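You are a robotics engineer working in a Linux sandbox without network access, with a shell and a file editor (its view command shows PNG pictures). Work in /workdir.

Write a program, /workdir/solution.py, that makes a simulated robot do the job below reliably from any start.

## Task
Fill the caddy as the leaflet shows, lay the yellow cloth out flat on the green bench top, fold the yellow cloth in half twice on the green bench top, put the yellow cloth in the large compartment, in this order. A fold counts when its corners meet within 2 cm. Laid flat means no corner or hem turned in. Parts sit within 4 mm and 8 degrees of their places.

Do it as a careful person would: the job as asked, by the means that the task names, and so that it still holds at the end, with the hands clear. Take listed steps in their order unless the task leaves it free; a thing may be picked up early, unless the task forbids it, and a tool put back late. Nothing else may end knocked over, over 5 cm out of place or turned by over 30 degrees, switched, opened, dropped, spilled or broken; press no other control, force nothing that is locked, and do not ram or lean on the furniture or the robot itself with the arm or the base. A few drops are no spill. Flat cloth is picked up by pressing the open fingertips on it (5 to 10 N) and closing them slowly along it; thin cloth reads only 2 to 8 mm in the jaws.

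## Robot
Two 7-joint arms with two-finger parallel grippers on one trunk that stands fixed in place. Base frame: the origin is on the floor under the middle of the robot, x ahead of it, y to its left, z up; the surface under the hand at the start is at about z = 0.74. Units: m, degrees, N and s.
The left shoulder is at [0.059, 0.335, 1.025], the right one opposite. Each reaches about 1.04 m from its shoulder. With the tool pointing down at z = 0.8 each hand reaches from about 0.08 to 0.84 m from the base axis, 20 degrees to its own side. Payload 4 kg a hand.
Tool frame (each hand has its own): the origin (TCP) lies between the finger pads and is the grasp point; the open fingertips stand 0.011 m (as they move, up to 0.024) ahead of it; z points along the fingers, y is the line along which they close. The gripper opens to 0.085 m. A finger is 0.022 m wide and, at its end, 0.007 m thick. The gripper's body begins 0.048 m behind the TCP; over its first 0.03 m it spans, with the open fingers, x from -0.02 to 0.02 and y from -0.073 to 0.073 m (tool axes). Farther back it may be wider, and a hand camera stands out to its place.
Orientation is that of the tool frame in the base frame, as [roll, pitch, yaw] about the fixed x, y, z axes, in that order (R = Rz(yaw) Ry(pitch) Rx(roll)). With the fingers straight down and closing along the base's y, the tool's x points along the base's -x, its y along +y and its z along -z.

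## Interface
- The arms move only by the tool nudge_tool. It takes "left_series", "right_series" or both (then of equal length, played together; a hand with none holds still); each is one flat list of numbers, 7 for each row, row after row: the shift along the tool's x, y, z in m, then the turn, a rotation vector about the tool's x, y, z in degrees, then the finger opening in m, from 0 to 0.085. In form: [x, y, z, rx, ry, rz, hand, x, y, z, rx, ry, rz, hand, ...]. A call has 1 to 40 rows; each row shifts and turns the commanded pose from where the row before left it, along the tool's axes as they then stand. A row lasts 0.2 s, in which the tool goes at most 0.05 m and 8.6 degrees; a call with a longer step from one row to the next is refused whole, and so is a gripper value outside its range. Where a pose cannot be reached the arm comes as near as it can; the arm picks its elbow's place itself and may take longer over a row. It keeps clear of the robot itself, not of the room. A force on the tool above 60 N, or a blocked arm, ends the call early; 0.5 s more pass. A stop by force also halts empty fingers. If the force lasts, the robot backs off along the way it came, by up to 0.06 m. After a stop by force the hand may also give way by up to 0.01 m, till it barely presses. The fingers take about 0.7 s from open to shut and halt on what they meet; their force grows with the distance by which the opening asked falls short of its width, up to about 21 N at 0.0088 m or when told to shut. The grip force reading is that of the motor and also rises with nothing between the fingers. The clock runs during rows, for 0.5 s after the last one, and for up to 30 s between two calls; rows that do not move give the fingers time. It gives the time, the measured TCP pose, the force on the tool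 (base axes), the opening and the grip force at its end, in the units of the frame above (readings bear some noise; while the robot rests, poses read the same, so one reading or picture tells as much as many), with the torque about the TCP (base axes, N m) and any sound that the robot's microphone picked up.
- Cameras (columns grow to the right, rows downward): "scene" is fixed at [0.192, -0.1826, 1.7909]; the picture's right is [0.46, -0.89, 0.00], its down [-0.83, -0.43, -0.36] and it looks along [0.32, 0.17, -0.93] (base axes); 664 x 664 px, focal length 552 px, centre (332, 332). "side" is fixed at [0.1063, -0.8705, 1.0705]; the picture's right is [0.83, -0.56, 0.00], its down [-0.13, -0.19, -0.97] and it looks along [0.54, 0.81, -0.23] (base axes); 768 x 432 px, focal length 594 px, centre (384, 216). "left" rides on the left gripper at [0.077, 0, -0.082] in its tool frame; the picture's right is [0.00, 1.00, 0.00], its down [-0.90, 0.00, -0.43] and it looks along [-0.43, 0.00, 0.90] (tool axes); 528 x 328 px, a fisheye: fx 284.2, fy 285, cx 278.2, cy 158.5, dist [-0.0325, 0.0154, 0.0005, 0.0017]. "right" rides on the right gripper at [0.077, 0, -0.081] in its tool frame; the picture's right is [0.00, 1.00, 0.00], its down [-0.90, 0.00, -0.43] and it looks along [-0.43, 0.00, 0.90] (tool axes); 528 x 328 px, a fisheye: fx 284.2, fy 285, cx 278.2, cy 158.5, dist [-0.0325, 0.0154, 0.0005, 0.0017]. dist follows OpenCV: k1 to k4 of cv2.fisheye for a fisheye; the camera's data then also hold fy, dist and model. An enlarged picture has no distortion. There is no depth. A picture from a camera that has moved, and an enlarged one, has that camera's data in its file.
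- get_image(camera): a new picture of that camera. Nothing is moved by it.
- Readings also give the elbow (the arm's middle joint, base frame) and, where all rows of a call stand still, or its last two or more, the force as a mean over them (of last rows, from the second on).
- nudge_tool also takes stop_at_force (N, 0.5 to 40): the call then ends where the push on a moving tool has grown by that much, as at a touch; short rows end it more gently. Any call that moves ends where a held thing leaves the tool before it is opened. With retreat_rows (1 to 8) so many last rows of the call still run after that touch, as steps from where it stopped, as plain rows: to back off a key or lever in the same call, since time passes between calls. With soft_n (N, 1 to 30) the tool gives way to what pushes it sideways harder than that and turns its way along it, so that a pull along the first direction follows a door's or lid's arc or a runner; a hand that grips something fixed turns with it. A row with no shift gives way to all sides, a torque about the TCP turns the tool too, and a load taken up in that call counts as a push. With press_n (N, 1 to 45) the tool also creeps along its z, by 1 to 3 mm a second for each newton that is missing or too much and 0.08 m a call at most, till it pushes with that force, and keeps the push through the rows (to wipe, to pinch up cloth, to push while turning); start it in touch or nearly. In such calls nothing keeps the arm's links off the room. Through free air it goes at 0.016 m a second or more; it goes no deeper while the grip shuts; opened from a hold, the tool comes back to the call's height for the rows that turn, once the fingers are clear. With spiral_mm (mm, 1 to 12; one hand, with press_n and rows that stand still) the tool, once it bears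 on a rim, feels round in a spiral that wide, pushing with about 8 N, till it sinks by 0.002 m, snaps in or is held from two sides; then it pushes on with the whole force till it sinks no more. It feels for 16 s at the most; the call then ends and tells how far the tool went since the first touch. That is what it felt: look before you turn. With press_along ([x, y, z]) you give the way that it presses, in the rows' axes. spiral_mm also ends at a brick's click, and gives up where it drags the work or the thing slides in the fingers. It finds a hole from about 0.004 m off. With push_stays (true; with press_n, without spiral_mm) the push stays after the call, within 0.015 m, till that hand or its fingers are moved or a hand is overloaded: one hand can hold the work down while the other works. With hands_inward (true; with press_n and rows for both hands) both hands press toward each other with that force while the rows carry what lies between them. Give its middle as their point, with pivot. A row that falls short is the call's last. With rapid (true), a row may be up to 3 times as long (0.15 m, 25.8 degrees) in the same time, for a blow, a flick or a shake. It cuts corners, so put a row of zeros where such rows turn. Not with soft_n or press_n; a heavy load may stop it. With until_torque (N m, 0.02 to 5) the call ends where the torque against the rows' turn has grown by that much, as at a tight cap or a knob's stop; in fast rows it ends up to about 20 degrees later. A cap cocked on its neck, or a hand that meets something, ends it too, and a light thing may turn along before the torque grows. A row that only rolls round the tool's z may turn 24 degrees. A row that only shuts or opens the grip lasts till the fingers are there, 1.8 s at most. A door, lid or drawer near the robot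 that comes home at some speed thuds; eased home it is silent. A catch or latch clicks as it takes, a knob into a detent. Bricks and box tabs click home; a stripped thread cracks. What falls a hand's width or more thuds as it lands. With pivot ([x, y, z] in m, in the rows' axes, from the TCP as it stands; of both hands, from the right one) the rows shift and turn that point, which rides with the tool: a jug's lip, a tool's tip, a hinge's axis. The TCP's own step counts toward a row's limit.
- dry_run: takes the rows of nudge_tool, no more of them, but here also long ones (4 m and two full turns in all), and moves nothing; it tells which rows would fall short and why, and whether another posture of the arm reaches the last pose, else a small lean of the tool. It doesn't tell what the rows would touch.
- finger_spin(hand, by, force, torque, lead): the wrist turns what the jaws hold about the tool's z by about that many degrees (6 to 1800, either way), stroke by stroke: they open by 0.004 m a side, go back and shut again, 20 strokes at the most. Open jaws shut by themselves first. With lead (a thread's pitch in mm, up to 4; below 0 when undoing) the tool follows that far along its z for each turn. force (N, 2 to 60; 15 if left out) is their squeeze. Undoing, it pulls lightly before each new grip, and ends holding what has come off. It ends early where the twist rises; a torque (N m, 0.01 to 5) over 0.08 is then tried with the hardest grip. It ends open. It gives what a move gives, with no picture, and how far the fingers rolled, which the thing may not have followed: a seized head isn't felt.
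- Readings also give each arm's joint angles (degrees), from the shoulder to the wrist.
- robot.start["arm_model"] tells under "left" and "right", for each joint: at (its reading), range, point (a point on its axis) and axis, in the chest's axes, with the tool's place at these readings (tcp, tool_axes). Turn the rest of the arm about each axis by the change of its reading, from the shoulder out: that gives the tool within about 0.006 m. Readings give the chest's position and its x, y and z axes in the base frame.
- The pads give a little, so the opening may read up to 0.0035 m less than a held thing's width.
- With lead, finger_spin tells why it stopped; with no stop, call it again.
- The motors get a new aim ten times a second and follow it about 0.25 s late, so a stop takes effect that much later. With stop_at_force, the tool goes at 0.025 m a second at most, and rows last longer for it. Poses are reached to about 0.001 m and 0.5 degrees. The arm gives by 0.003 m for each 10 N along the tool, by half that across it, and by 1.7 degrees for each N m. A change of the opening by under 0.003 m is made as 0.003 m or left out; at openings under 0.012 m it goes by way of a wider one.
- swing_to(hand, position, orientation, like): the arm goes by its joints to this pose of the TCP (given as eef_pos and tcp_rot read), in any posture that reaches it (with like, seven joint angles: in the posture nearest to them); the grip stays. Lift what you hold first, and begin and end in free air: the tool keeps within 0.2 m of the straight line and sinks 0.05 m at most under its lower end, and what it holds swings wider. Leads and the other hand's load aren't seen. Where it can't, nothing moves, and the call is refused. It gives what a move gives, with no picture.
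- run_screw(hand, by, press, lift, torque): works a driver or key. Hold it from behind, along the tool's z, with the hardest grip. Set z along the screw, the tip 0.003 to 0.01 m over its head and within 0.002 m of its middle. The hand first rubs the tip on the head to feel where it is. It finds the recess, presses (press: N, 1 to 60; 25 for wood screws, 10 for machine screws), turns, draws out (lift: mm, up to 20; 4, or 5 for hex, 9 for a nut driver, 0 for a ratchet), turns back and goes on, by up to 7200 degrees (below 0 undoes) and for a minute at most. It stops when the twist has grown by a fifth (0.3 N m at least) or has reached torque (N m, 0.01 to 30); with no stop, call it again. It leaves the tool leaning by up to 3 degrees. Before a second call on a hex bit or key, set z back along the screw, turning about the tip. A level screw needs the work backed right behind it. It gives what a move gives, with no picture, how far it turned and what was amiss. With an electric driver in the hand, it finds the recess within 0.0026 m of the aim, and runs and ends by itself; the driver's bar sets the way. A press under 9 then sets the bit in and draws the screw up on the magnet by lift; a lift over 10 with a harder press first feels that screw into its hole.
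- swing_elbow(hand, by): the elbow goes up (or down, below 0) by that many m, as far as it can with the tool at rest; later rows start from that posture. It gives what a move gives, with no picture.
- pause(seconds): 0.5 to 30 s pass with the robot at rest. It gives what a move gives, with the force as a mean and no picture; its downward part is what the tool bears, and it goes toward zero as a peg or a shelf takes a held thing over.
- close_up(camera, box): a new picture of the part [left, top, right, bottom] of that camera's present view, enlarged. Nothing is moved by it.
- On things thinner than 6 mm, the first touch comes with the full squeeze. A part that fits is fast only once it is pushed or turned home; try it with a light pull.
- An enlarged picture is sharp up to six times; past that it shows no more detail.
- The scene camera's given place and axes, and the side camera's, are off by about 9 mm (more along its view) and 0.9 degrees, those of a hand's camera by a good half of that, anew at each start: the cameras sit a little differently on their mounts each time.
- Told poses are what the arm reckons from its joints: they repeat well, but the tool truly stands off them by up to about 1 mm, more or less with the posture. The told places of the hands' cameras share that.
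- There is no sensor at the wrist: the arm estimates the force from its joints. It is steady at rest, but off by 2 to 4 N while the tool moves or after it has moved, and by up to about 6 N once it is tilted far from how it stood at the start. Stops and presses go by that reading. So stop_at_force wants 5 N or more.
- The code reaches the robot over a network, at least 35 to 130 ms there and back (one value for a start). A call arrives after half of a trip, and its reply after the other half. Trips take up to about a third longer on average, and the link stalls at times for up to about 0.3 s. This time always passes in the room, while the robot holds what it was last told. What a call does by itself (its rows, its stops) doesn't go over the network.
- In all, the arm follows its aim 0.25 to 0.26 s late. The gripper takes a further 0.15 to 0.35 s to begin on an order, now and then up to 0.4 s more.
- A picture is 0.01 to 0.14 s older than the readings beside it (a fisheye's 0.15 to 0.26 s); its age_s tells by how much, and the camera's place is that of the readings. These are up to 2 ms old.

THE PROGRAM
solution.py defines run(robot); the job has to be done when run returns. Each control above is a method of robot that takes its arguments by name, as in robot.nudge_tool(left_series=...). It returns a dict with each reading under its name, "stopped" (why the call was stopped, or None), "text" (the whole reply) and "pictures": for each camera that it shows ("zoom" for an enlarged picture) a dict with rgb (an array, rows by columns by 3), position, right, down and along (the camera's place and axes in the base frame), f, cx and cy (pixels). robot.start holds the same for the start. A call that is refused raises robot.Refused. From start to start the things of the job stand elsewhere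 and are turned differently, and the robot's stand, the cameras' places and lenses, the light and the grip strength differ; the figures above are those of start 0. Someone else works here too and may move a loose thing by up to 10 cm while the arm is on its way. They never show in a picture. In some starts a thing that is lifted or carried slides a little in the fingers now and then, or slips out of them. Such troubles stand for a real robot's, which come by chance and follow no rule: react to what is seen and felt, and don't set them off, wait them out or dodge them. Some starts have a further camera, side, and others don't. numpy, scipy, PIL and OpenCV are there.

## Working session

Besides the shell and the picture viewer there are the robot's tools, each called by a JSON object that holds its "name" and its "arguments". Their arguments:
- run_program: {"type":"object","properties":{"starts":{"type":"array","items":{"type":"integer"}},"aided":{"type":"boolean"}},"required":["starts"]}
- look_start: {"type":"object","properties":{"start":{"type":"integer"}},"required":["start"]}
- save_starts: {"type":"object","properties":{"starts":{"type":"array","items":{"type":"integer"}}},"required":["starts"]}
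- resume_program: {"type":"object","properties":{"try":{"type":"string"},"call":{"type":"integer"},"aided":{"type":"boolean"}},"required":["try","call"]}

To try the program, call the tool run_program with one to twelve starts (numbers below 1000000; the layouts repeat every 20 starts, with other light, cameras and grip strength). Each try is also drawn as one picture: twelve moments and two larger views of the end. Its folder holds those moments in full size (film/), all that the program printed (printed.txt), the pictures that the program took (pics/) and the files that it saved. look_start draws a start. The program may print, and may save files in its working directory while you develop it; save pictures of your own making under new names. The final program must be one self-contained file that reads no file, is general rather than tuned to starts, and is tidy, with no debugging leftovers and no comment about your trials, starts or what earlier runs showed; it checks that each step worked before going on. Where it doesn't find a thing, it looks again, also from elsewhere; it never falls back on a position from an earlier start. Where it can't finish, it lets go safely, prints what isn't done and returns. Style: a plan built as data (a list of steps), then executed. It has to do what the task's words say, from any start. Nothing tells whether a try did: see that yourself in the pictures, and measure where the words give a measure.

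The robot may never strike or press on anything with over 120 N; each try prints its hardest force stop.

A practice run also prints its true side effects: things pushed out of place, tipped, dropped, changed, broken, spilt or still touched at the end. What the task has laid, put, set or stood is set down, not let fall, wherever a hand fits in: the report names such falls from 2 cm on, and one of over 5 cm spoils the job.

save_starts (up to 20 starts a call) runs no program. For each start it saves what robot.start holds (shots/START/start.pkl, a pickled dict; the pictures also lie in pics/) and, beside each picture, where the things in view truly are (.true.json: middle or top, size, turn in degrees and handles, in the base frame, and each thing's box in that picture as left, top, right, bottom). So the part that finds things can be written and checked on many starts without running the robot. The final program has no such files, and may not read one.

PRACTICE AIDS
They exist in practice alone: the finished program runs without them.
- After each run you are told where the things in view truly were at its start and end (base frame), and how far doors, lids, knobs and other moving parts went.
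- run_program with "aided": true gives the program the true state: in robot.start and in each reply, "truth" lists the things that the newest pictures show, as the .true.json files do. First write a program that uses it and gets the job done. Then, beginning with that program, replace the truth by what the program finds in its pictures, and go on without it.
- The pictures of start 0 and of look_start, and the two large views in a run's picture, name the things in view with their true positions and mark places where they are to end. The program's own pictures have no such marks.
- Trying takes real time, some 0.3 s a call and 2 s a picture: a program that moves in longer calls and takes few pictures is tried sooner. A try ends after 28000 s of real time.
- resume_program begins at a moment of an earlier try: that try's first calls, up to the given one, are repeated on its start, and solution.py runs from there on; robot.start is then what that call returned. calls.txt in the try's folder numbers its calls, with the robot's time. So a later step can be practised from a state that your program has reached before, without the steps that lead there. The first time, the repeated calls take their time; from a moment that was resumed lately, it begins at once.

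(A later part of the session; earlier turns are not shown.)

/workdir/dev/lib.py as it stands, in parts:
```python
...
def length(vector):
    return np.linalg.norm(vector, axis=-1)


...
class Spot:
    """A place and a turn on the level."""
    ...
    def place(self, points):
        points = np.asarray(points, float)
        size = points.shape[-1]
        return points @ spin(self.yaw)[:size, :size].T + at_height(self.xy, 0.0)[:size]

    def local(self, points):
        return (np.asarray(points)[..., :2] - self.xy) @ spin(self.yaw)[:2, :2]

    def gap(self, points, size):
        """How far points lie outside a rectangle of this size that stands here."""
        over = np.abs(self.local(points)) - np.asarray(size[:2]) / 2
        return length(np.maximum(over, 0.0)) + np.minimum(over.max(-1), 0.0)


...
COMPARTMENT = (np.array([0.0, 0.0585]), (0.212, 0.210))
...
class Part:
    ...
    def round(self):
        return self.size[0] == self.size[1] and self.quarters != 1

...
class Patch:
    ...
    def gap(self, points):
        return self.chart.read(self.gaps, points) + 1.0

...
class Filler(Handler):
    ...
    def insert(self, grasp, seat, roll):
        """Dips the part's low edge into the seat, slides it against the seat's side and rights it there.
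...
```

{"name": "run_program", "arguments": {"starts": [200,201,202,203,204,205,206,207,208,209,210,211], "aided": false}}

```text
start 200: the program ran to its end; ended at 2167 s after 782 calls; force stops 0; side effects: none; picture: runs/164_start200/film.png
truly, at the start (base frame, m): wooden caddy middle [0.602, -0.34, 0.755], turned 97.0 degrees; divider middle [0.385, 0.171, 0.758], turned -89.0 degrees; cream shoe brush middle [0.63, -0.097, 0.759], turned 122.0 degrees; black shoe brush middle [0.472, 0.231, 0.759], turned -76.0 degrees; round dauber middle [0.569, 0.365, 0.758], turned 64.0 degrees; red wax tin middle [0.533, 0.113, 0.752], turned -120.0 degrees; yellow cloth middle [0.663, 0.229, 0.763], its own corners [[0.652, 0.242, 0.741], [0.665, 0.139, 0.741], [0.658, 0.328, 0.757], [0.635, 0.34, 0.741]], 21% lying open; green bench top top [0.68, -0.1, 0.74], turned -90.0 degrees; large compartment top [0.544, -0.348, 0.746], turned 97.0 degrees
truly, at the end (base frame, m): wooden caddy middle [0.594, -0.341, 0.755], turned 97.0 degrees; divider middle [0.646, -0.333, 0.764], turned -83.0 degrees; cream shoe brush middle [0.687, -0.358, 0.765], turned 97.0 degrees; black shoe brush middle [0.737, -0.352, 0.765], turned -83.0 degrees; round dauber middle [0.674, -0.263, 0.764], turned -15.0 degrees; red wax tin middle [0.726, -0.255, 0.758], turned -127.0 degrees; yellow cloth middle [0.533, -0.349, 0.751], its own corners [[0.584, -0.262, 0.753], [0.572, -0.261, 0.757], [0.572, -0.263, 0.755], [0.581, -0.265, 0.757]], 26% lying open; green bench top top [0.68, -0.1, 0.74], turned -90.0 degrees; large compartment top [0.535, -0.348, 0.746], turned 97.0 degrees
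At 0 s: look over the bench.
At 24 s: put the divider in its place.
At 88 s: put the cream brush in its place.
At 131 s: put the black brush in its place.
At 179 s: put the dauber in its place.
At 268 s: put the red tin in its place.
red tin: it slipped out of the fingers
At 335 s: lay the cloth out flat.
cloth: it slipped out of the fingers
cloth: it slipped out of the fingers
cloth: the fingers got no good hold of it (0.4 mm)
At 952 s: fold the cloth in half.
At 1019 s: fold the cloth in half again.
At 1068 s: smooth the cloth's hems.
smooth the cloth's hems: it does not lie as it should
At 1097 s: lay the cloth out flat.
cloth: it slipped out of the fingers
At 1880 s: fold the cloth in half.
At 1939 s: fold the cloth in half again.
At 1992 s: smooth the cloth's hems.
At 2023 s: smooth the cloth's corners down.
smooth the cloth's corners down: the arms stand awkwardly
At 2081 s: slide the cloth toward the caddy.
At 2103 s: put the cloth in the large compartment.
At 2156 s: see that it lies within the walls.
see that it lies within the walls: its corners do not meet
At 2162 s: lay the cloth out flat.
Stopped: it is too late to lay the cloth out anew. Not done: lay the cloth out flat; fold the cloth in half; fold the cloth in half again; smooth the cloth's hems; smooth the cloth's corners down; slide the cloth toward the caddy; put the cloth in the large compartment; see that it lies within the walls; take the hands clear

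start 201: the program ran to its end; ended at 793 s after 342 calls; force stops 0; side effects: none; picture: runs/164_start201/film.png
truly, at the start (base frame, m): wooden caddy middle [0.545, -0.225, 0.755], turned -17.0 degrees; divider middle [0.344, 0.277, 0.758], turned -97.0 degrees; cream shoe brush middle [0.54, 0.05, 0.759], turned 87.0 degrees; black shoe brush middle [0.375, 0.109, 0.759], turned 164.0 degrees; round dauber middle [0.487, 0.207, 0.758], turned 11.0 degrees; red wax tin middle [0.355, 0.504, 0.752], turned -139.0 degrees; yellow cloth middle [0.608, 0.293, 0.762], its own corners [[0.59, 0.291, 0.741], [0.63, 0.202, 0.742], [0.544, 0.363, 0.753], [0.584, 0.399, 0.742]], 18% lying open; green bench top top [0.63, 0.0, 0.74], turned -90.0 degrees; large compartment top [0.562, -0.168, 0.746], turned -17.0 degrees
truly, at the end (base frame, m): wooden caddy middle [0.545, -0.226, 0.755], turned -17.0 degrees; divider middle [0.531, -0.277, 0.764], turned 163.0 degrees; cream shoe brush middle [0.491, -0.304, 0.765], turned -17.0 degrees; black shoe brush middle [0.476, -0.351, 0.765], turned 163.0 degrees; round dauber middle [0.585, -0.332, 0.764], turned -29.0 degrees; red wax tin middle [0.57, -0.379, 0.758], turned 66.0 degrees; yellow cloth middle [0.572, -0.162, 0.75], its own corners [[0.561, -0.063, 0.75], [0.559, -0.064, 0.747], [0.56, -0.064, 0.748], [0.557, -0.063, 0.75]], 27% lying open; green bench top top [0.63, 0.0, 0.74], turned -90.0 degrees; large compartment top [0.562, -0.17, 0.746], turned -17.0 degrees
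At 0 s: look over the bench.
At 22 s: put the divider in its place.
At 85 s: put the cream brush in its place.
At 132 s: put the black brush in its place.
At 179 s: put the dauber in its place.
At 224 s: put the red tin in its place.
red tin: it slipped out of the fingers
At 383 s: lay the cloth out flat.
At 546 s: fold the cloth in half.
At 606 s: fold the cloth in half again.
At 653 s: smooth the cloth's hems.
At 678 s: smooth the cloth's corners down.
At 710 s: slide the cloth toward the caddy.
At 730 s: put the cloth in the large compartment.
At 783 s: see that it lies within the walls.
At 788 s: take the hands clear.
Done after 793 s.

start 202: the program ran to its end; ended at 970 s after 391 calls; force stops 0; side effects: none; picture: runs/164_start202/film.png
truly, at the start (base frame, m): wooden caddy middle [0.426, -0.244, 0.755], turned 64.0 degrees; divider middle [0.369, 0.212, 0.758], turned -70.0 degrees; cream shoe brush middle [0.225, 0.081, 0.759], turned -91.0 degrees; black shoe brush middle [0.323, 0.056, 0.759], turned -178.0 degrees; round dauber middle [0.47, 0.406, 0.758], turned -27.0 degrees; red wax tin middle [0.274, 0.501, 0.752], turned 154.0 degrees; yellow cloth middle [0.497, 0.27, 0.757], its own corners [[0.524, 0.268, 0.741], [0.511, 0.145, 0.746], [0.447, 0.297, 0.753], [0.545, 0.389, 0.741]], 22% lying open; green bench top top [0.53, 0.0, 0.74], turned -90.0 degrees; large compartment top [0.373, -0.219, 0.746], turned 64.0 degrees; shoe care set leaflet middle [0.753, -0.013, 0.873], turned -91.0 degrees
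truly, at the end (base frame, m): wooden caddy middle [0.423, -0.246, 0.755], turned 64.0 degrees; divider middle [0.47, -0.268, 0.764], turned -116.0 degrees; cream shoe brush middle [0.489, -0.311, 0.765], turned -115.0 degrees; black shoe brush middle [0.536, -0.335, 0.765], turned 64.0 degrees; round dauber middle [0.532, -0.225, 0.764], turned -38.0 degrees; red wax tin middle [0.579, -0.247, 0.758], turned 103.0 degrees; yellow cloth middle [0.38, -0.217, 0.751], its own corners [[0.394, -0.138, 0.75], [0.371, -0.122, 0.757], [0.372, -0.117, 0.747], [0.371, -0.12, 0.749]], 26% lying open; green bench top top [0.53, 0.0, 0.74], turned -90.0 degrees; large compartment top [0.369, -0.22, 0.746], turned 64.0 degrees
At 0 s: look over the bench.
At 25 s: put the divider in its place.
divider: it slipped out of the fingers
At 162 s: put the cream brush in its place.
At 207 s: put the black brush in its place.
At 252 s: put the dauber in its place.
At 311 s: put the red tin in its place.
At 412 s: lay the cloth out flat.
cloth: it slipped out of the fingers
At 730 s: fold the cloth in half.
At 788 s: fold the cloth in half again.
At 833 s: smooth the cloth's hems.
At 858 s: smooth the cloth's corners down.
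At 889 s: slide the cloth toward the caddy.
At 908 s: put the cloth in the large compartment.
At 958 s: see that it lies within the walls.
At 963 s: take the hands clear.
Done after 970 s.

start 203: the program ran to its end; ended at 890 s after 343 calls; force stops 0; side effects: none; picture: runs/164_start203/film.png
truly, at the start (base frame, m): wooden caddy middle [0.516, -0.3, 0.755], turned 158.0 degrees; divider middle [0.319, 0.284, 0.758], turned -90.0 degrees; cream shoe brush middle [0.546, 0.038, 0.759], turned 131.0 degrees; black shoe brush middle [0.368, -0.038, 0.759], turned -179.0 degrees; round dauber middle [0.454, 0.315, 0.758], turned 78.0 degrees; red wax tin middle [0.361, 0.136, 0.752], turned -157.0 degrees; yellow cloth middle [0.606, 0.237, 0.759], its own corners [[0.608, 0.243, 0.741], [0.596, 0.123, 0.744], [0.642, 0.345, 0.762], [0.615, 0.353, 0.742]], 22% lying open; green bench top top [0.63, 0.0, 0.74], turned -90.0 degrees; large compartment top [0.494, -0.354, 0.746], turned 158.0 degrees; shoe care set leaflet middle [0.835, -0.066, 0.873], turned -88.0 degrees
truly, at the end (base frame, m): wooden caddy middle [0.515, -0.301, 0.755], turned 158.0 degrees; divider middle [0.534, -0.253, 0.764], turned 158.0 degrees; cream shoe brush middle [0.577, -0.23, 0.765], turned 158.0 degrees; black shoe brush middle [0.596, -0.182, 0.765], turned 158.0 degrees; round dauber middle [0.484, -0.194, 0.764], turned 29.0 degrees; red wax tin middle [0.504, -0.145, 0.758], turned -180.0 degrees; yellow cloth middle [0.472, -0.356, 0.75], its own corners [[0.422, -0.27, 0.748], [0.414, -0.28, 0.755], [0.423, -0.274, 0.753], [0.423, -0.27, 0.751]], 26% lying open; green bench top top [0.63, 0.0, 0.74], turned -90.0 degrees; large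 compartment top [0.493, -0.356, 0.746], turned 158.0 degrees
At 0 s: look over the bench.
At 24 s: put the divider in its place.
At 90 s: put the cream brush in its place.
At 137 s: put the black brush in its place.
At 182 s: put the dauber in its place.
At 234 s: put the red tin in its place.
At 283 s: lay the cloth out flat.
At 533 s: fold the cloth in half.
At 594 s: fold the cloth in half again.
At 640 s: smooth the cloth's hems.
At 664 s: smooth the cloth's corners down.
At 696 s: slide the cloth toward the caddy.
At 718 s: put the cloth in the large compartment.
put the cloth in the large compartment: the fingers got no good hold of it (2.3 mm)
put the cloth in the large compartment: the fingers got no good hold of it (0.0 mm)
put the cloth in the large compartment: the fingers got no good hold of it (2.7 mm)
At 873 s: see that it lies within the walls.
At 883 s: take the hands clear.
Done after 890 s.

start 204: the program ran to its end; ended at 2455 s after 886 calls; force stops 0; side effects: none; picture: runs/164_start204/film.png
truly, at the start (base frame, m): wooden caddy middle [0.527, -0.278, 0.755], turned -108.0 degrees; divider middle [0.335, 0.296, 0.758], turned -75.0 degrees; cream shoe brush middle [0.571, 0.109, 0.759], turned -140.0 degrees; black shoe brush middle [0.465, -0.034, 0.759], turned -154.0 degrees; round dauber middle [0.42, 0.352, 0.758], turned 33.0 degrees; red wax tin middle [0.488, 0.202, 0.752], turned 8.0 degrees; yellow cloth middle [0.638, 0.288, 0.759], its own corners [[0.618, 0.305, 0.741], [0.627, 0.179, 0.743], [0.754, 0.353, 0.749], [0.637, 0.409, 0.742]], 24% lying open; green bench top top [0.63, 0.0, 0.74], turned -90.0 degrees; large compartment top [0.583, -0.297, 0.746], turned -108.0 degrees; shoe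 care set leaflet middle [0.85, -0.01, 0.873], turned -91.0 degrees
truly, at the end (base frame, m): wooden caddy middle [0.526, -0.278, 0.755], turned -108.0 degrees; divider middle [0.478, -0.261, 0.764], turned -108.0 degrees; cream shoe brush middle [0.451, -0.221, 0.765], turned -108.0 degrees; black shoe brush middle [0.403, -0.205, 0.765], turned -108.0 degrees; round dauber middle [0.421, -0.315, 0.764], turned 16.0 degrees; red wax tin middle [0.373, -0.299, 0.758], turned -15.0 degrees; yellow cloth middle [0.602, -0.291, 0.752], its own corners [[0.579, -0.191, 0.749], [0.585, -0.21, 0.751], [0.604, -0.199, 0.749], [0.577, -0.193, 0.75]], 26% lying open; green bench top top [0.63, 0.0, 0.74], turned -90.0 degrees; large compartment top [0.582, -0.296, 0.746], turned -108.0 degrees
At 0 s: look over the bench.
At 24 s: put the divider in its place.
At 91 s: put the cream brush in its place.
At 136 s: put the black brush in its place.
At 178 s: put the dauber in its place.
At 230 s: put the red tin in its place.
At 309 s: lay the cloth out flat.
At 757 s: fold the cloth in half.
At 821 s: fold the cloth in half again.
At 871 s: smooth the cloth's hems.
At 901 s: smooth the cloth's corners down.
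At 936 s: slide the cloth toward the caddy.
At 958 s: put the cloth in the large compartment.
put the cloth in the large compartment: the fingers got no good hold of it (3.2 mm)
put the cloth in the large compartment: the fingers got no good hold of it (0.0 mm)
put the cloth in the large compartment: the fingers got no good hold of it (2.3 mm)
put the cloth in the large compartment: the fingers got no good hold of it (2.3 mm)
put the cloth in the large compartment: the fingers got no good hold of it (0.0 mm)
put the cloth in the large compartment: the fingers got no good hold of it (0.0 mm)
put the cloth in the large compartment: the fingers got no good hold of it (0.0 mm)
At 1245 s: see that it lies within the walls.
see that it lies within the walls: it does not lie as it should
At 1251 s: lay the cloth out flat.
cloth: the fingers got no good hold of it (0.0 mm)
At 1970 s: fold the cloth in half.
At 2030 s: fold the cloth in half again.
At 2075 s: smooth the cloth's hems.
At 2109 s: smooth the cloth's corners down.
At 2141 s: slide the cloth toward the caddy.
At 2163 s: put the cloth in the large compartment.
put the cloth in the large compartment: the fingers got no good hold of it (2.7 mm)
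put the cloth in the large compartment: the fingers got no good hold of it (2.1 mm)
put the cloth in the large compartment: the fingers got no good hold of it (2.7 mm)
put the cloth in the large compartment: the fingers got no good hold of it (2.1 mm)
put the cloth in the large compartment: the fingers got no good hold of it (1.3 mm)
put the cloth in the large compartment: the fingers got no good hold of it (2.1 mm)
put the cloth in the large compartment: the fingers got no good hold of it (1.3 mm)
At 2452 s: see that it lies within the walls.
Stopped: the time allowed is up. Not done: see that it lies within the walls; take the hands clear

start 205: the program ran to its end; ended at 2468 s after 904 calls; force stops 0; side effects: none; picture: runs/164_start205/film.png
truly, at the start (base frame, m): wooden caddy middle [0.418, -0.523, 0.755], turned -146.0 degrees; divider middle [0.271, 0.152, 0.758], turned -96.0 degrees; cream shoe brush middle [0.409, -0.051, 0.759], turned 18.0 degrees; black shoe brush middle [0.399, 0.128, 0.759], turned 69.0 degrees; round dauber middle [0.237, -0.037, 0.758], turned 106.0 degrees; red wax tin middle [0.269, 0.315, 0.752], turned 5.0 degrees; yellow cloth middle [0.506, 0.153, 0.761], its own corners [[0.505, 0.169, 0.741], [0.49, 0.051, 0.743], [0.631, 0.134, 0.741], [0.509, 0.293, 0.742]], 28% lying open; green bench top top [0.53, -0.15, 0.74], turned -90.0 degrees; large compartment top [0.452, -0.571, 0.746], turned -146.0 degrees; shoe care set leaflet middle [0.748, -0.258, 0.873], turned -91.0 degrees
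truly, at the end (base frame, m): wooden caddy middle [0.42, -0.52, 0.755], turned -146.0 degrees; divider middle [0.391, -0.476, 0.764], turned -146.0 degrees; cream shoe brush middle [0.395, -0.43, 0.765], turned 34.0 degrees; black shoe brush middle [0.365, -0.388, 0.765], turned -146.0 degrees; round dauber middle [0.313, -0.486, 0.764], turned -4.0 degrees; red wax tin middle [0.285, -0.444, 0.758], turned -82.0 degrees; yellow cloth middle [0.516, -0.153, 0.744], its own corners [[0.542, -0.064, 0.758], [0.546, -0.058, 0.741], [0.544, -0.058, 0.745], [0.541, -0.078, 0.745]], 27% lying open; green bench top top [0.53, -0.15, 0.74], turned -90.0 degrees; large compartment top [0.453, -0.568, 0.746], turned -146.0 degrees
At 0 s: look over the bench.
At 36 s: put the divider in its place.
At 99 s: put the cream brush in its place.
At 141 s: put the black brush in its place.
At 189 s: put the dauber in its place.
At 232 s: put the red tin in its place.
At 286 s: lay the cloth out flat.
At 679 s: fold the cloth in half.
At 733 s: fold the cloth in half again.
At 775 s: smooth the cloth's hems.
At 812 s: smooth the cloth's corners down.
At 841 s: slide the cloth toward the caddy.
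At 865 s: put the cloth in the large compartment.
put the cloth in the large compartment: the fingers got no good hold of it (2.1 mm)
put the cloth in the large compartment: its corners do not meet
At 902 s: lay the cloth out flat.
cloth: it slipped out of the fingers
At 2023 s: fold the cloth in half.
At 2074 s: fold the cloth in half again.
At 2125 s: smooth the cloth's hems.
At 2164 s: smooth the cloth's corners down.
At 2194 s: slide the cloth toward the caddy.
At 2215 s: put the cloth in the large compartment.
put the cloth in the large compartment: the fingers got no good hold of it (0.0 mm)
put the cloth in the large compartment: the fingers got no good hold of it (0.0 mm)
put the cloth in the large compartment: the fingers got no good hold of it (2.3 mm)
put the cloth in the large compartment: the fingers got no good hold of it (0.0 mm)
put the cloth in the large compartment: the fingers got no good hold of it (0.0 mm)
put the cloth in the large compartment: the fingers got no good hold of it (2.1 mm)
put the cloth in the large compartment: the fingers got no good hold of it (0.0 mm)
put the cloth in the large compartment: the fingers got no good hold of it (2.3 mm)
put the cloth in the large compartment: the fingers got no good hold of it (0.0 mm)
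Stopped: the time allowed is up. Not done: put the cloth in the large compartment; see that it lies within the walls; take the hands clear

start 206: the program ran to its end; ended at 2034 s after 741 calls; force stops 0; side effects: none; picture: runs/164_start206/film.png
truly, at the start (base frame, m): wooden caddy middle [0.641, -0.393, 0.755], turned -4.0 degrees; divider middle [0.452, 0.17, 0.758], turned -109.0 degrees; cream shoe brush middle [0.583, 0.347, 0.759], turned -99.0 degrees; black shoe brush middle [0.701, -0.064, 0.759], turned -90.0 degrees; round dauber middle [0.623, 0.014, 0.758], turned 81.0 degrees; red wax tin middle [0.419, 0.379, 0.752], turned 139.0 degrees; yellow cloth middle [0.674, 0.166, 0.763], its own corners [[0.662, 0.178, 0.741], [0.679, 0.072, 0.742], [0.612, 0.201, 0.741], [0.651, 0.269, 0.742]], 19% lying open; green bench top top [0.68, -0.1, 0.74], turned -90.0 degrees; large compartment top [0.646, -0.334, 0.746], turned -4.0 degrees; shoe care set leaflet middle [0.885, -0.139, 0.873], turned -89.0 degrees
truly, at the end (base frame, m): wooden caddy middle [0.642, -0.395, 0.755], turned -4.0 degrees; divider middle [0.639, -0.448, 0.764], turned 176.0 degrees; cream shoe brush middle [0.605, -0.481, 0.765], turned 176.0 degrees; black shoe brush middle [0.603, -0.534, 0.765], turned 176.0 degrees; round dauber middle [0.703, -0.49, 0.764], turned 48.0 degrees; red wax tin middle [0.7, -0.538, 0.758], turned 41.0 degrees; yellow cloth middle [0.666, -0.314, 0.75], its own corners [[0.624, -0.228, 0.764], [0.631, -0.245, 0.753], [0.624, -0.23, 0.767], [0.624, -0.228, 0.766]], 26% lying open; green bench top top [0.68, -0.1, 0.74], turned -90.0 degrees; large compartment top [0.646, -0.336, 0.746], turned -4.0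 degrees
At 0 s: look over the bench.
At 24 s: put the divider in its place.
At 91 s: put the cream brush in its place.
At 180 s: put the black brush in its place.
At 226 s: put the dauber in its place.
At 272 s: put the red tin in its place.
At 365 s: lay the cloth out flat.
cloth: the fingers got no good hold of it (0.0 mm)
cloth: the fingers got no good hold of it (0.0 mm)
At 907 s: fold the cloth in half.
At 962 s: fold the cloth in half again.
At 1011 s: smooth the cloth's hems.
At 1045 s: smooth the cloth's corners down.
At 1077 s: slide the cloth toward the caddy.
At 1110 s: put the cloth in the large compartment.
At 1164 s: see that it lies within the walls.
see that it lies within the walls: its corners do not meet
At 1170 s: lay the cloth out flat.
At 1670 s: fold the cloth in half.
At 1731 s: fold the cloth in half again.
At 1775 s: smooth the cloth's hems.
At 1801 s: smooth the cloth's corners down.
At 1836 s: slide the cloth toward the caddy.
At 1869 s: put the cloth in the large compartment.
put the cloth in the large compartment: the fingers got no good hold of it (2.9 mm)
put the cloth in the large compartment: the fingers got no good hold of it (0.0 mm)
put the cloth in the large compartment: the fingers got no good hold of it (2.9 mm)
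At 2022 s: see that it lies within the walls.
At 2027 s: take the hands clear.
Done after 2034 s.

start 207: the program ran to its end; ended at 1513 s after 567 calls; force stops 0; side effects: none; picture: runs/164_start207/film.png
truly, at the start (base frame, m): wooden caddy middle [0.634, -0.155, 0.755], turned 9.0 degrees; divider middle [0.409, 0.334, 0.758], turned -89.0 degrees; cream shoe brush middle [0.526, 0.325, 0.759], turned -16.0 degrees; black shoe brush middle [0.636, 0.493, 0.759], turned 177.0 degrees; round dauber middle [0.547, 0.156, 0.758], turned -104.0 degrees; red wax tin middle [0.359, 0.349, 0.752], turned 160.0 degrees; yellow cloth middle [0.661, 0.291, 0.762], its own corners [[0.645, 0.314, 0.741], [0.663, 0.2, 0.742], [0.606, 0.305, 0.756], [0.615, 0.394, 0.741]], 19% lying open; green bench top top [0.68, 0.05, 0.74], turned -90.0 degrees; large compartment top [0.625, -0.096, 0.746], turned 9.0 degrees; shoe care set leaflet middle [0.913, -0.028, 0.873], turned -89.0 degrees
truly, at the end (base frame, m): wooden caddy middle [0.634, -0.152, 0.755], turned 9.0 degrees; divider middle [0.643, -0.203, 0.764], turned 9.0 degrees; cream shoe brush middle [0.619, -0.245, 0.765], turned -171.0 degrees; black shoe brush middle [0.626, -0.295, 0.765], turned 9.0 degrees; round dauber middle [0.716, -0.228, 0.764], turned -123.0 degrees; red wax tin middle [0.724, -0.278, 0.758], turned 135.0 degrees; yellow cloth middle [0.629, -0.097, 0.75], its own corners [[0.564, -0.025, 0.752], [0.562, -0.025, 0.749], [0.565, -0.026, 0.756], [0.577, -0.033, 0.75]], 26% lying open; green bench top top [0.68, 0.05, 0.74], turned -90.0 degrees; large compartment top [0.625, -0.094, 0.746], turned 9.0 degrees
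At 0 s: look over the bench.
At 23 s: put the divider in its place.
At 90 s: put the cream brush in its place.
At 175 s: put the black brush in its place.
At 262 s: put the dauber in its place.
At 306 s: put the red tin in its place.
At 355 s: lay the cloth out flat.
cloth: the fingers got no good hold of it (0.0 mm)
cloth: the fingers got no good hold of it (0.0 mm)
cloth: it slipped out of the fingers
At 1275 s: fold the cloth in half.
At 1330 s: fold the cloth in half again.
At 1374 s: smooth the cloth's hems.
At 1399 s: smooth the cloth's corners down.
At 1432 s: slide the cloth toward the caddy.
At 1452 s: put the cloth in the large compartment.
At 1502 s: see that it lies within the walls.
At 1507 s: take the hands clear.
Done after 1513 s.

start 208: the program ran to its end; ended at 2428 s after 899 calls; force stops 0; side effects: none; picture: runs/164_start208/film.png
truly, at the start (base frame, m): wooden caddy middle [0.454, -0.221, 0.755], turned -34.0 degrees; divider middle [0.306, 0.202, 0.758], turned -70.0 degrees; cream shoe brush middle [0.483, 0.067, 0.759], turned -59.0 degrees; black shoe brush middle [0.39, 0.103, 0.759], turned 93.0 degrees; round dauber middle [0.381, 0.452, 0.758], turned 146.0 degrees; red wax tin middle [0.56, 0.465, 0.752], turned -69.0 degrees; yellow cloth middle [0.538, 0.288, 0.759], its own corners [[0.518, 0.305, 0.741], [0.527, 0.179, 0.743], [0.653, 0.353, 0.749], [0.537, 0.409, 0.742]], 24% lying open; green bench top top [0.53, 0.0, 0.74], turned -90.0 degrees; large compartment top [0.487, -0.172, 0.746], turned -34.0 degrees; shoe care set leaflet middle [0.759, 0.0, 0.873], turned -90.0 degrees
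truly, at the end (base frame, m): wooden caddy middle [0.455, -0.217, 0.755], turned -34.0 degrees; divider middle [0.427, -0.26, 0.764], turned -34.0 degrees; cream shoe brush middle [0.379, -0.275, 0.765], turned -34.0 degrees; black shoe brush middle [0.354, -0.317, 0.765], turned 146.0 degrees; round dauber middle [0.463, -0.328, 0.764], turned 101.0 degrees; red wax tin middle [0.433, -0.37, 0.758], turned -121.0 degrees; yellow cloth middle [0.473, -0.174, 0.75], its own corners [[0.44, -0.085, 0.758], [0.444, -0.083, 0.758], [0.439, -0.079, 0.747], [0.441, -0.083, 0.758]], 26% lying open; green bench top top [0.53, 0.0, 0.74], turned -90.0 degrees; large compartment top [0.488, -0.168, 0.746], turned -34.0 degrees
At 0 s: look over the bench.
At 24 s: put the divider in its place.
At 85 s: put the cream brush in its place.
At 131 s: put the black brush in its place.
At 185 s: put the dauber in its place.
At 281 s: put the red tin in its place.
At 370 s: lay the cloth out flat.
At 577 s: fold the cloth in half.
At 637 s: fold the cloth in half again.
At 684 s: smooth the cloth's hems.
At 717 s: smooth the cloth's corners down.
At 750 s: slide the cloth toward the caddy.
At 769 s: put the cloth in the large compartment.
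put the cloth in the large compartment: the fingers got no good hold of it (2.7 mm)
put the cloth in the large compartment: the fingers got no good hold of it (2.4 mm)
At 884 s: see that it lies within the walls.
see that it lies within the walls: its corners do not meet
At 890 s: lay the cloth out flat.
At 1107 s: fold the cloth in half.
fold the cloth in half: it does not lie as it should
At 1173 s: lay the cloth out flat.
At 1377 s: fold the cloth in half.
At 1442 s: fold the cloth in half again.
At 1490 s: smooth the cloth's hems.
At 1515 s: smooth the cloth's corners down.
At 1548 s: slide the cloth toward the caddy.
At 1569 s: put the cloth in the large compartment.
put the cloth in the large compartment: the fingers got no good hold of it (3.2 mm)
put the cloth in the large compartment: the fingers got no good hold of it (2.4 mm)
At 1682 s: see that it lies within the walls.
see that it lies within the walls: its corners do not meet
At 1688 s: lay the cloth out flat.
cloth: the fingers got no good hold of it (2.0 and 0.0 mm)
At 2184 s: fold the cloth in half.
At 2243 s: fold the cloth in half again.
At 2290 s: smooth the cloth's hems.
At 2314 s: smooth the cloth's corners down.
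At 2347 s: slide the cloth toward the caddy.
At 2367 s: put the cloth in the large compartment.
At 2417 s: see that it lies within the walls.
At 2422 s: take the hands clear.
Done after 2428 s.

start 209: the program ran to its end; ended at 1072 s after 417 calls; force stops 0; side effects: none; picture: runs/164_start209/film.png
truly, at the start (base frame, m): wooden caddy middle [0.527, -0.234, 0.755], turned 147.0 degrees; divider middle [0.389, 0.277, 0.758], turned -109.0 degrees; cream shoe brush middle [0.551, 0.116, 0.759], turned 174.0 degrees; black shoe brush middle [0.48, 0.384, 0.759], turned -89.0 degrees; round dauber middle [0.349, 0.03, 0.758], turned 6.0 degrees; red wax tin middle [0.516, 0.484, 0.752], turned 22.0 degrees; yellow cloth middle [0.638, 0.288, 0.759], its own corners [[0.618, 0.305, 0.741], [0.627, 0.179, 0.743], [0.753, 0.353, 0.749], [0.637, 0.41, 0.742]], 24% lying open; green bench top top [0.63, 0.0, 0.74], turned -90.0 degrees; large compartment top [0.495, -0.284, 0.746], turned 147.0 degrees
truly, at the end (base frame, m): wooden caddy middle [0.521, -0.242, 0.755], turned 147.0 degrees; divider middle [0.549, -0.197, 0.764], turned 147.0 degrees; cream shoe brush middle [0.595, -0.184, 0.765], turned 148.0 degrees; black shoe brush middle [0.621, -0.141, 0.765], turned 147.0 degrees; round dauber middle [0.512, -0.131, 0.764], turned -25.0 degrees; red wax tin middle [0.539, -0.089, 0.758], turned -43.0 degrees; yellow cloth middle [0.471, -0.29, 0.75], its own corners [[0.435, -0.199, 0.753], [0.437, -0.196, 0.747], [0.439, -0.199, 0.748], [0.442, -0.195, 0.754]], 26% lying open; green bench top top [0.63, 0.0, 0.74], turned -90.0 degrees; large compartment top [0.489, -0.292, 0.746], turned 147.0 degrees
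At 0 s: look over the bench.
At 29 s: put the divider in its place.
At 95 s: put the cream brush in its place.
At 145 s: put the black brush in its place.
black brush: it slipped out of the fingers
At 219 s: put the dauber in its place.
At 265 s: put the red tin in its place.
At 324 s: lay the cloth out flat.
cloth: the fingers got no good hold of it (1.9 and 0.0 mm)
cloth: it slipped out of the fingers
At 824 s: fold the cloth in half.
At 880 s: fold the cloth in half again.
At 924 s: smooth the cloth's hems.
At 953 s: smooth the cloth's corners down.
At 987 s: slide the cloth toward the caddy.
At 1007 s: put the cloth in the large compartment.
At 1057 s: see that it lies within the walls.
At 1062 s: take the hands clear.
Done after 1072 s.

start 210: the program ran to its end; ended at 2114 s after 767 calls; force stops 1, the hardest at 60 N; side effects: none; picture: runs/164_start210/film.png
truly, at the start (base frame, m): wooden caddy middle [0.669, -0.366, 0.755], turned 106.0 degrees; divider middle [0.5, 0.29, 0.758], turned -91.0 degrees; cream shoe brush middle [0.653, 0.084, 0.759], turned -56.0 degrees; black shoe brush middle [0.427, 0.089, 0.759], turned 68.0 degrees; round dauber middle [0.449, 0.325, 0.758], turned -161.0 degrees; red wax tin middle [0.375, 0.386, 0.752], turned -176.0 degrees; yellow cloth middle [0.633, 0.39, 0.76], its own corners [[0.624, 0.398, 0.741], [0.639, 0.264, 0.742], [0.581, 0.394, 0.755], [0.59, 0.495, 0.741]], 23% lying open; green bench top top [0.68, 0.05, 0.74], turned -90.0 degrees; large compartment top [0.612, -0.382, 0.746], turned 106.0 degrees
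truly, at the end (base frame, m): wooden caddy middle [0.661, -0.367, 0.755], turned 106.0 degrees; divider middle [0.712, -0.354, 0.764], turned -74.0 degrees; cream shoe brush middle [0.755, -0.373, 0.765], turned 106.0 degrees; black shoe brush middle [0.804, -0.358, 0.765], turned 106.0 degrees; round dauber middle [0.73, -0.278, 0.764], turned 125.0 degrees; red wax tin middle [0.779, -0.263, 0.758], turned 124.0 degrees; yellow cloth middle [0.603, -0.375, 0.751], its own corners [[0.516, -0.324, 0.747], [0.523, -0.324, 0.755], [0.527, -0.335, 0.757], [0.522, -0.329, 0.754]], 26% lying open; green bench top top [0.68, 0.05, 0.74], turned -90.0 degrees; large compartment top [0.605, -0.383, 0.746], turned 106.0 degrees
At 0 s: look over the bench.
At 24 s: put the divider in its place.
At 91 s: put the cream brush in its place.
At 192 s: put the black brush in its place.
At 248 s: put the dauber in its place.
At 337 s: put the red tin in its place.
At 425 s: lay the cloth out flat.
cloth: it slipped out of the fingers
cloth: the fingers got no good hold of it (2.3 and 0.0 mm)
At 1194 s: fold the cloth in half.
At 1254 s: fold the cloth in half again.
At 1313 s: smooth the cloth's hems.
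At 1337 s: smooth the cloth's corners down.
At 1371 s: slide the cloth toward the caddy.
At 1394 s: put the cloth in the large compartment.
put the cloth in the large compartment: the hands did not get through with it
put the cloth in the large compartment: the fingers got no good hold of it (3.1 mm)
put the cloth in the large compartment: the fingers got no good hold of it (2.0 mm)
At 1556 s: see that it lies within the walls.
see that it lies within the walls: it does not lie as it should
At 1562 s: lay the cloth out flat.
cloth: it slipped out of the fingers
At 1873 s: fold the cloth in half.
At 1933 s: fold the cloth in half again.
At 1978 s: smooth the cloth's hems.
At 2004 s: smooth the cloth's corners down.
At 2038 s: slide the cloth toward the caddy.
At 2060 s: put the cloth in the large compartment.
At 2102 s: see that it lies within the walls.
At 2108 s: take the hands clear.
Done after 2114 s.

start 211: the program ran to its end; ended at 1145 s after 422 calls; force stops 0; side effects: none; picture: runs/164_start211/film.png
truly, at the start (base frame, m): wooden caddy middle [0.471, -0.528, 0.755], turned 65.0 degrees; divider middle [0.266, 0.101, 0.758], turned -99.0 degrees; cream shoe brush middle [0.426, -0.169, 0.759], turned -79.0 degrees; black shoe brush middle [0.305, -0.064, 0.759], turned -12.0 degrees; round dauber middle [0.44, 0.214, 0.758], turned 63.0 degrees; red wax tin middle [0.48, 0.025, 0.752], turned -126.0 degrees; yellow cloth middle [0.55, 0.234, 0.76], its own corners [[0.534, 0.249, 0.741], [0.546, 0.14, 0.742], [0.53, 0.33, 0.76], [0.524, 0.332, 0.741]], 19% lying open; green bench top top [0.53, -0.1, 0.74], turned -90.0 degrees; large compartment top [0.417, -0.503, 0.746], turned 65.0 degrees; shoe care set leaflet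 middle [0.723, -0.061, 0.873], turned -99.0 degrees
truly, at the end (base frame, m): wooden caddy middle [0.466, -0.525, 0.755], turned 65.0 degrees; divider middle [0.514, -0.547, 0.764], turned -115.0 degrees; cream shoe brush middle [0.535, -0.589, 0.765], turned -115.0 degrees; black shoe brush middle [0.582, -0.61, 0.765], turned -115.0 degrees; round dauber middle [0.576, -0.501, 0.764], turned -19.0 degrees; red wax tin middle [0.623, -0.522, 0.758], turned 152.0 degrees; yellow cloth middle [0.421, -0.493, 0.75], its own corners [[0.398, -0.397, 0.758], [0.394, -0.396, 0.747], [0.409, -0.398, 0.749], [0.41, -0.397, 0.747]], 27% lying open; green bench top top [0.53, -0.1, 0.74], turned -90.0 degrees; large compartment top [0.413, -0.501, 0.746], turned 65.0 degrees
At 0 s: look over the bench.
At 25 s: put the divider in its place.
At 92 s: put the cream brush in its place.
At 137 s: put the black brush in its place.
At 187 s: put the dauber in its place.
At 234 s: put the red tin in its place.
At 281 s: lay the cloth out flat.
At 862 s: fold the cloth in half.
At 925 s: fold the cloth in half again.
At 973 s: smooth the cloth's hems.
At 1006 s: smooth the cloth's corners down.
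smooth the cloth's corners down: the arms stand awkwardly
At 1068 s: slide the cloth toward the caddy.
At 1091 s: put the cloth in the large compartment.
At 1136 s: see that it lies within the walls.
At 1141 s: take the hands clear.
Done after 1145 s.
```

```bash
cd /workdir; cat > dev/score.py <<'EOF'
import numpy as np,sys
sys.path.insert(0,'/workdir'); import solution as S
C={200:[[0.584,-0.262,0.753],[0.572,-0.261,0.757],[0.572,-0.263,0.755],[0.581,-0.265,0.757]],
201:[[0.561,-0.063,0.75],[0.559,-0.064,0.747],[0.56,-0.064,0.748],[0.557,-0.063,0.75]],
202:[[0.394,-0.138,0.75],[0.371,-0.122,0.757],[0.372,-0.117,0.747],[0.371,-0.12,0.749]],
203:[[0.422,-0.27,0.748],[0.414,-0.28,0.755],[0.423,-0.274,0.753],[0.423,-0.27,0.751]],
204:[[0.579,-0.191,0.749],[0.585,-0.21,0.751],[0.604,-0.199,0.749],[0.577,-0.193,0.75]],
205:[[0.542,-0.064,0.758],[0.546,-0.058,0.741],[0.544,-0.058,0.745],[0.541,-0.078,0.745]],
206:[[0.624,-0.228,0.764],[0.631,-0.245,0.753],[0.624,-0.23,0.767],[0.624,-0.228,0.766]],
207:[[0.564,-0.025,0.752],[0.562,-0.025,0.749],[0.565,-0.026,0.756],[0.577,-0.033,0.75]],
208:[[0.44,-0.085,0.758],[0.444,-0.083,0.758],[0.439,-0.079,0.747],[0.441,-0.083,0.758]],
209:[[0.435,-0.199,0.753],[0.437,-0.196,0.747],[0.439,-0.199,0.748],[0.442,-0.195,0.754]],
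210:[[0.516,-0.324,0.747],[0.523,-0.324,0.755],[0.527,-0.335,0.757],[0.522,-0.329,0.754]],
211:[[0.398,-0.397,0.758],[0.394,-0.396,0.747],[0.409,-0.398,0.749],[0.41,-0.397,0.747]]}
P={200:((0.594,-0.341,97),[(0.646,-0.333),(0.687,-0.358),(0.737,-0.352),(0.674,-0.263),(0.726,-0.255)]),
201:((0.545,-0.226,-17),[(0.531,-0.277),(0.491,-0.304),(0.476,-0.351),(0.585,-0.332),(0.57,-0.379)]),
202:((0.423,-0.246,64),[(0.47,-0.268),(0.489,-0.311),(0.536,-0.335),(0.532,-0.225),(0.579,-0.247)]),
203:((0.515,-0.301,158),[(0.534,-0.253),(0.577,-0.23),(0.596,-0.182),(0.484,-0.194),(0.504,-0.145)]),
204:((0.526,-0.278,-108),[(0.478,-0.261),(0.451,-0.221),(0.403,-0.205),(0.421,-0.315),(0.373,-0.299)]),
205:((0.42,-0.52,-146),[(0.391,-0.476),(0.395,-0.43),(0.365,-0.388),(0.313,-0.486),(0.285,-0.444)]),
206:((0.642,-0.395,-4),[(0.639,-0.448),(0.605,-0.481),(0.603,-0.534),(0.703,-0.49),(0.7,-0.538)]),
207:((0.634,-0.152,9),[(0.643,-0.203),(0.619,-0.245),(0.626,-0.295),(0.716,-0.228),(0.724,-0.278)]),
208:((0.455,-0.217,-34),[(0.427,-0.26),(0.379,-0.275),(0.354,-0.317),(0.463,-0.328),(0.433,-0.37)]),
209:((0.521,-0.242,147),[(0.549,-0.197),(0.595,-0.184),(0.621,-0.141),(0.512,-0.131),(0.539,-0.089)]),
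210:((0.661,-0.367,106),[(0.712,-0.354),(0.755,-0.373),(0.804,-0.358),(0.73,-0.278),(0.779,-0.263)]),
211:((0.466,-0.525,65),[(0.514,-0.547),(0.535,-0.589),(0.582,-0.61),(0.576,-0.501),(0.623,-0.522)])}
print([p.name for p in S.PARTS])
for k,c in C.items():
    c=np.array(c); d=c[:,None]-c; cad=S.Spot(np.array(P[k][0][:2]),P[k][0][2])
    print(k,'xy %.0f 3d %.0f'%(1000*S.length(d[...,:2]).max(),1000*S.length(d).max()),'room %.0f'%(-1000*S.Spot(cad.place(S.COMPARTMENT[0]),cad.yaw).gap(c,S.COMPARTMENT[1]).max()),[round(1000*float(S.length(cad.local(q)-p.seat[:2])),1) for q,p in zip(P[k][1],S.PARTS)])
EOF
python3 dev/score.py; ls runs/164_start200/ runs/164_start200/pics | tail -12; grep -n "" runs/164_start210/calls.txt | sed -n 495,530p | cut -c1-220
```

```text
['divider', 'cream brush', 'black brush', 'dauber', 'red tin']
200 xy 12 3d 13 room 24 [1.7, 2.2, 1.8, 0.3, 2.0]
201 xy 4 3d 4 room 3 [1.8, 1.8, 0.6, 1.4, 1.2]
202 xy 30 3d 31 room 12 [0.8, 1.3, 0.7, 1.4, 0.8]
203 xy 13 3d 15 room 4 [0.5, 0.9, 0.9, 1.6, 0.8]
204 xy 28 3d 28 room 7 [1.7, 1.0, 1.5, 0.7, 1.2]
205 xy 21 3d 21 room -370 [0.9, 0.6, 1.8, 2.0, 2.1]
206 xy 18 3d 23 room -2 [1.3, 1.1, 1.6, 1.6, 1.4]
207 xy 17 3d 17 room 27 [0.9, 0.8, 0.3, 1.6, 1.9]
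208 xy 6 3d 13 room 16 [1.1, 1.7, 2.3, 1.6, 1.1]
209 xy 8 3d 9 room 10 [1.4, 0.5, 1.4, 0.8, 1.9]
210 xy 16 3d 18 room 25 [1.7, 1.7, 0.8, 2.4, 2.2]
211 xy 16 3d 16 room 14 [0.9, 1.3, 2.2, 0.6, 1.5]
826_right.json
826_right.png
829_left.json
829_left.png
830_zoom.json
830_zoom.png
834_right.json
834_right.png
845_right.json
845_right.png
846_zoom.json
846_zoom.png
495:495 1325.7 s nudge_tool
496:496 1327.6 s nudge_tool
497:497 1328.6 s nudge_tool
498:498 1333.2 s nudge_tool
499:499 1334.2 s nudge_tool
500:500 1337.4 s nudge_tool
501:501 1337.4 s get_image
502:502 1337.8 s close_up
503:503 1344.3 s nudge_tool
504:504 1344.5 s get_image
505:505 1346.2 s nudge_tool
506:506 1355.0 s nudge_tool
507:507 1356.1 s nudge_tool
508:508 1356.9 s nudge_tool
509:509 1360.5 s nudge_tool
510:510 1361.5 s nudge_tool
511:511 1364.9 s nudge_tool
512:512 1367.9 s nudge_tool
513:513 1369.3 s nudge_tool
514:514 1371.1 s nudge_tool
515:515 1375.2 s nudge_tool
516:516 1375.2 s get_image
517:517 1375.6 s close_up
518:518 1381.6 s nudge_tool
519:519 1381.7 s get_image
520:520 1384.0 s nudge_tool
521:521 1392.6 s nudge_tool
522:522 1393.6 s nudge_tool
523:523 1394.4 s nudge_tool
524:524 1399.3 s nudge_tool
525:525 1404.0 s nudge_tool
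526:526 1404.1 s get_image
527:527 1408.0 s nudge_tool
528:528 1408.1 s get_image
529:529 1408.5 s close_up
530:530 1413.9 s nudge_tool
```

View /workdir/runs/164_start202/film.png

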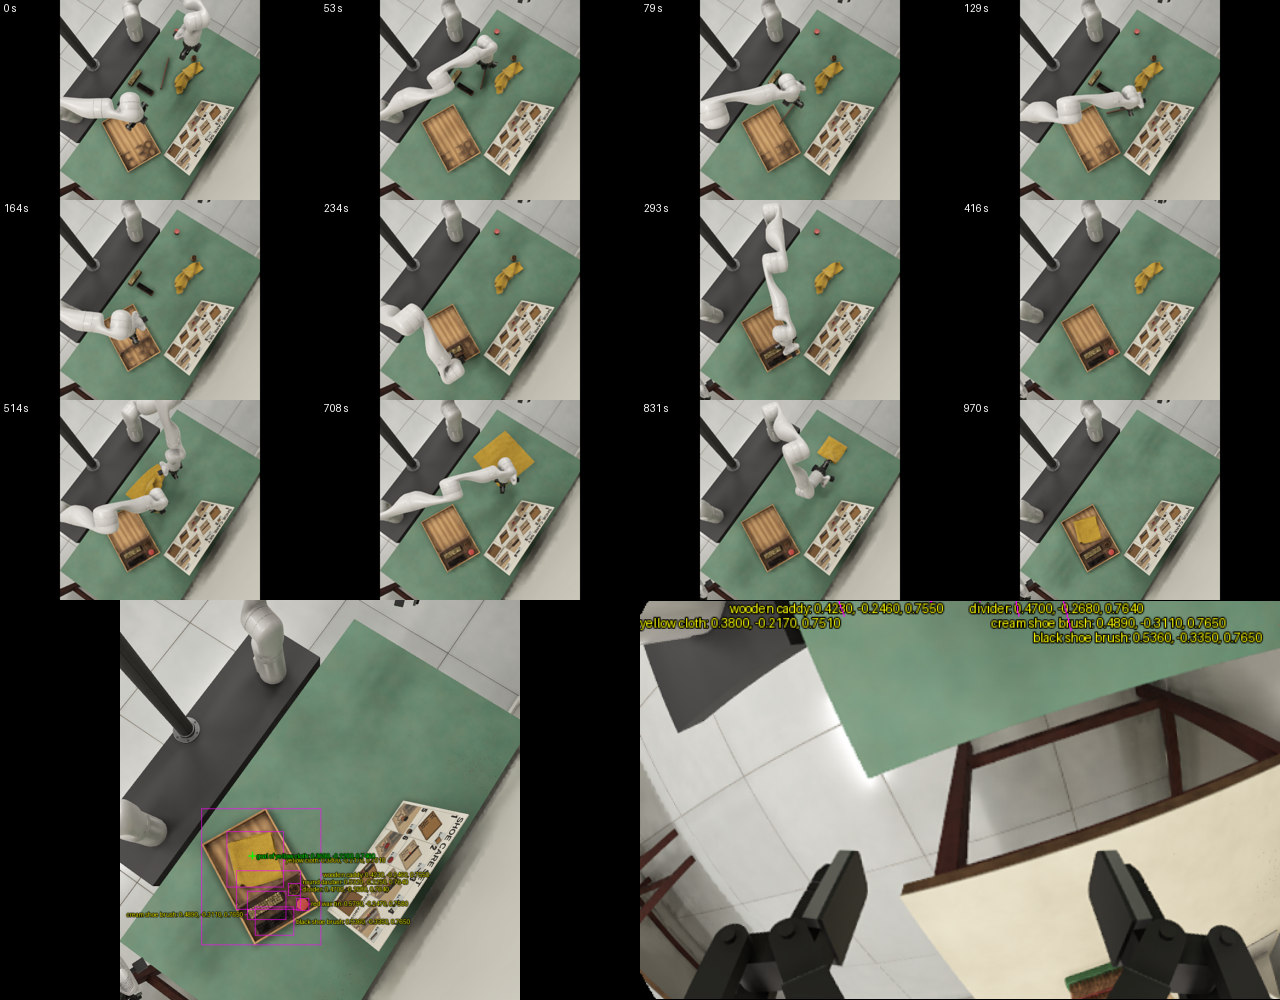

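```bash
cd /workdir; sed -n 528,548p runs/164_start210/calls.txt | cut -c1-250; ls runs/164_start210/film runs/164_start210 | head -40; ls runs/164_start210/pics | awk -F_ '$1>560 && $1<620' | grep png | tr '\n' ' '; grep -h "STOPPED" runs/1[3-6]*/log.txt | cut -c1-220 | tail
```

```text
528 1408.1 s get_image
529 1408.5 s close_up
530 1413.9 s nudge_tool
531 1414.0 s get_image
532 1415.2 s nudge_tool
533 1419.0 s nudge_tool
534 1421.2 s nudge_tool
535 1423.3 s nudge_tool
536 1426.7 s nudge_tool
537 1427.5 s nudge_tool
538 1430.3 s nudge_tool
539 1432.5 s nudge_tool
540 1434.5 s nudge_tool
541 1435.9 s nudge_tool
542 1440.5 s nudge_tool
543 1445.1 s nudge_tool
544 1445.2 s get_image
545 1448.5 s nudge_tool
546 1453.0 s nudge_tool
547 1453.1 s get_image
548 1453.6 s close_up
runs/164_start210:
calls.txt
film
film.png
pics
printed.txt
solution.py

runs/164_start210/film:
00_0s.png
01_73s.png
02_126s.png
03_209s.png
04_330s.png
05_521s.png
06_731s.png
07_997s.png
08_1235s.png
09_1537s.png
10_1799s.png
11_2114s.png
571_left.png 572_zoom.png 575_left.png 582_right.png 584_right.png 585_zoom.png 587_right.png 600_right.png 603_left.png 604_zoom.png 608_right.png 617_left.png 618_zoom.png [886] STOPPED stopped in row 28 (right hand): the force on the tool passed its limit at 66 N (the readings are from after the stop); the commanded pose is now the measured one [np.float64(0.044), np.float64(0.058)]
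[447] STOPPED None [np.float64(0.05), np.float64(0.058)]
```

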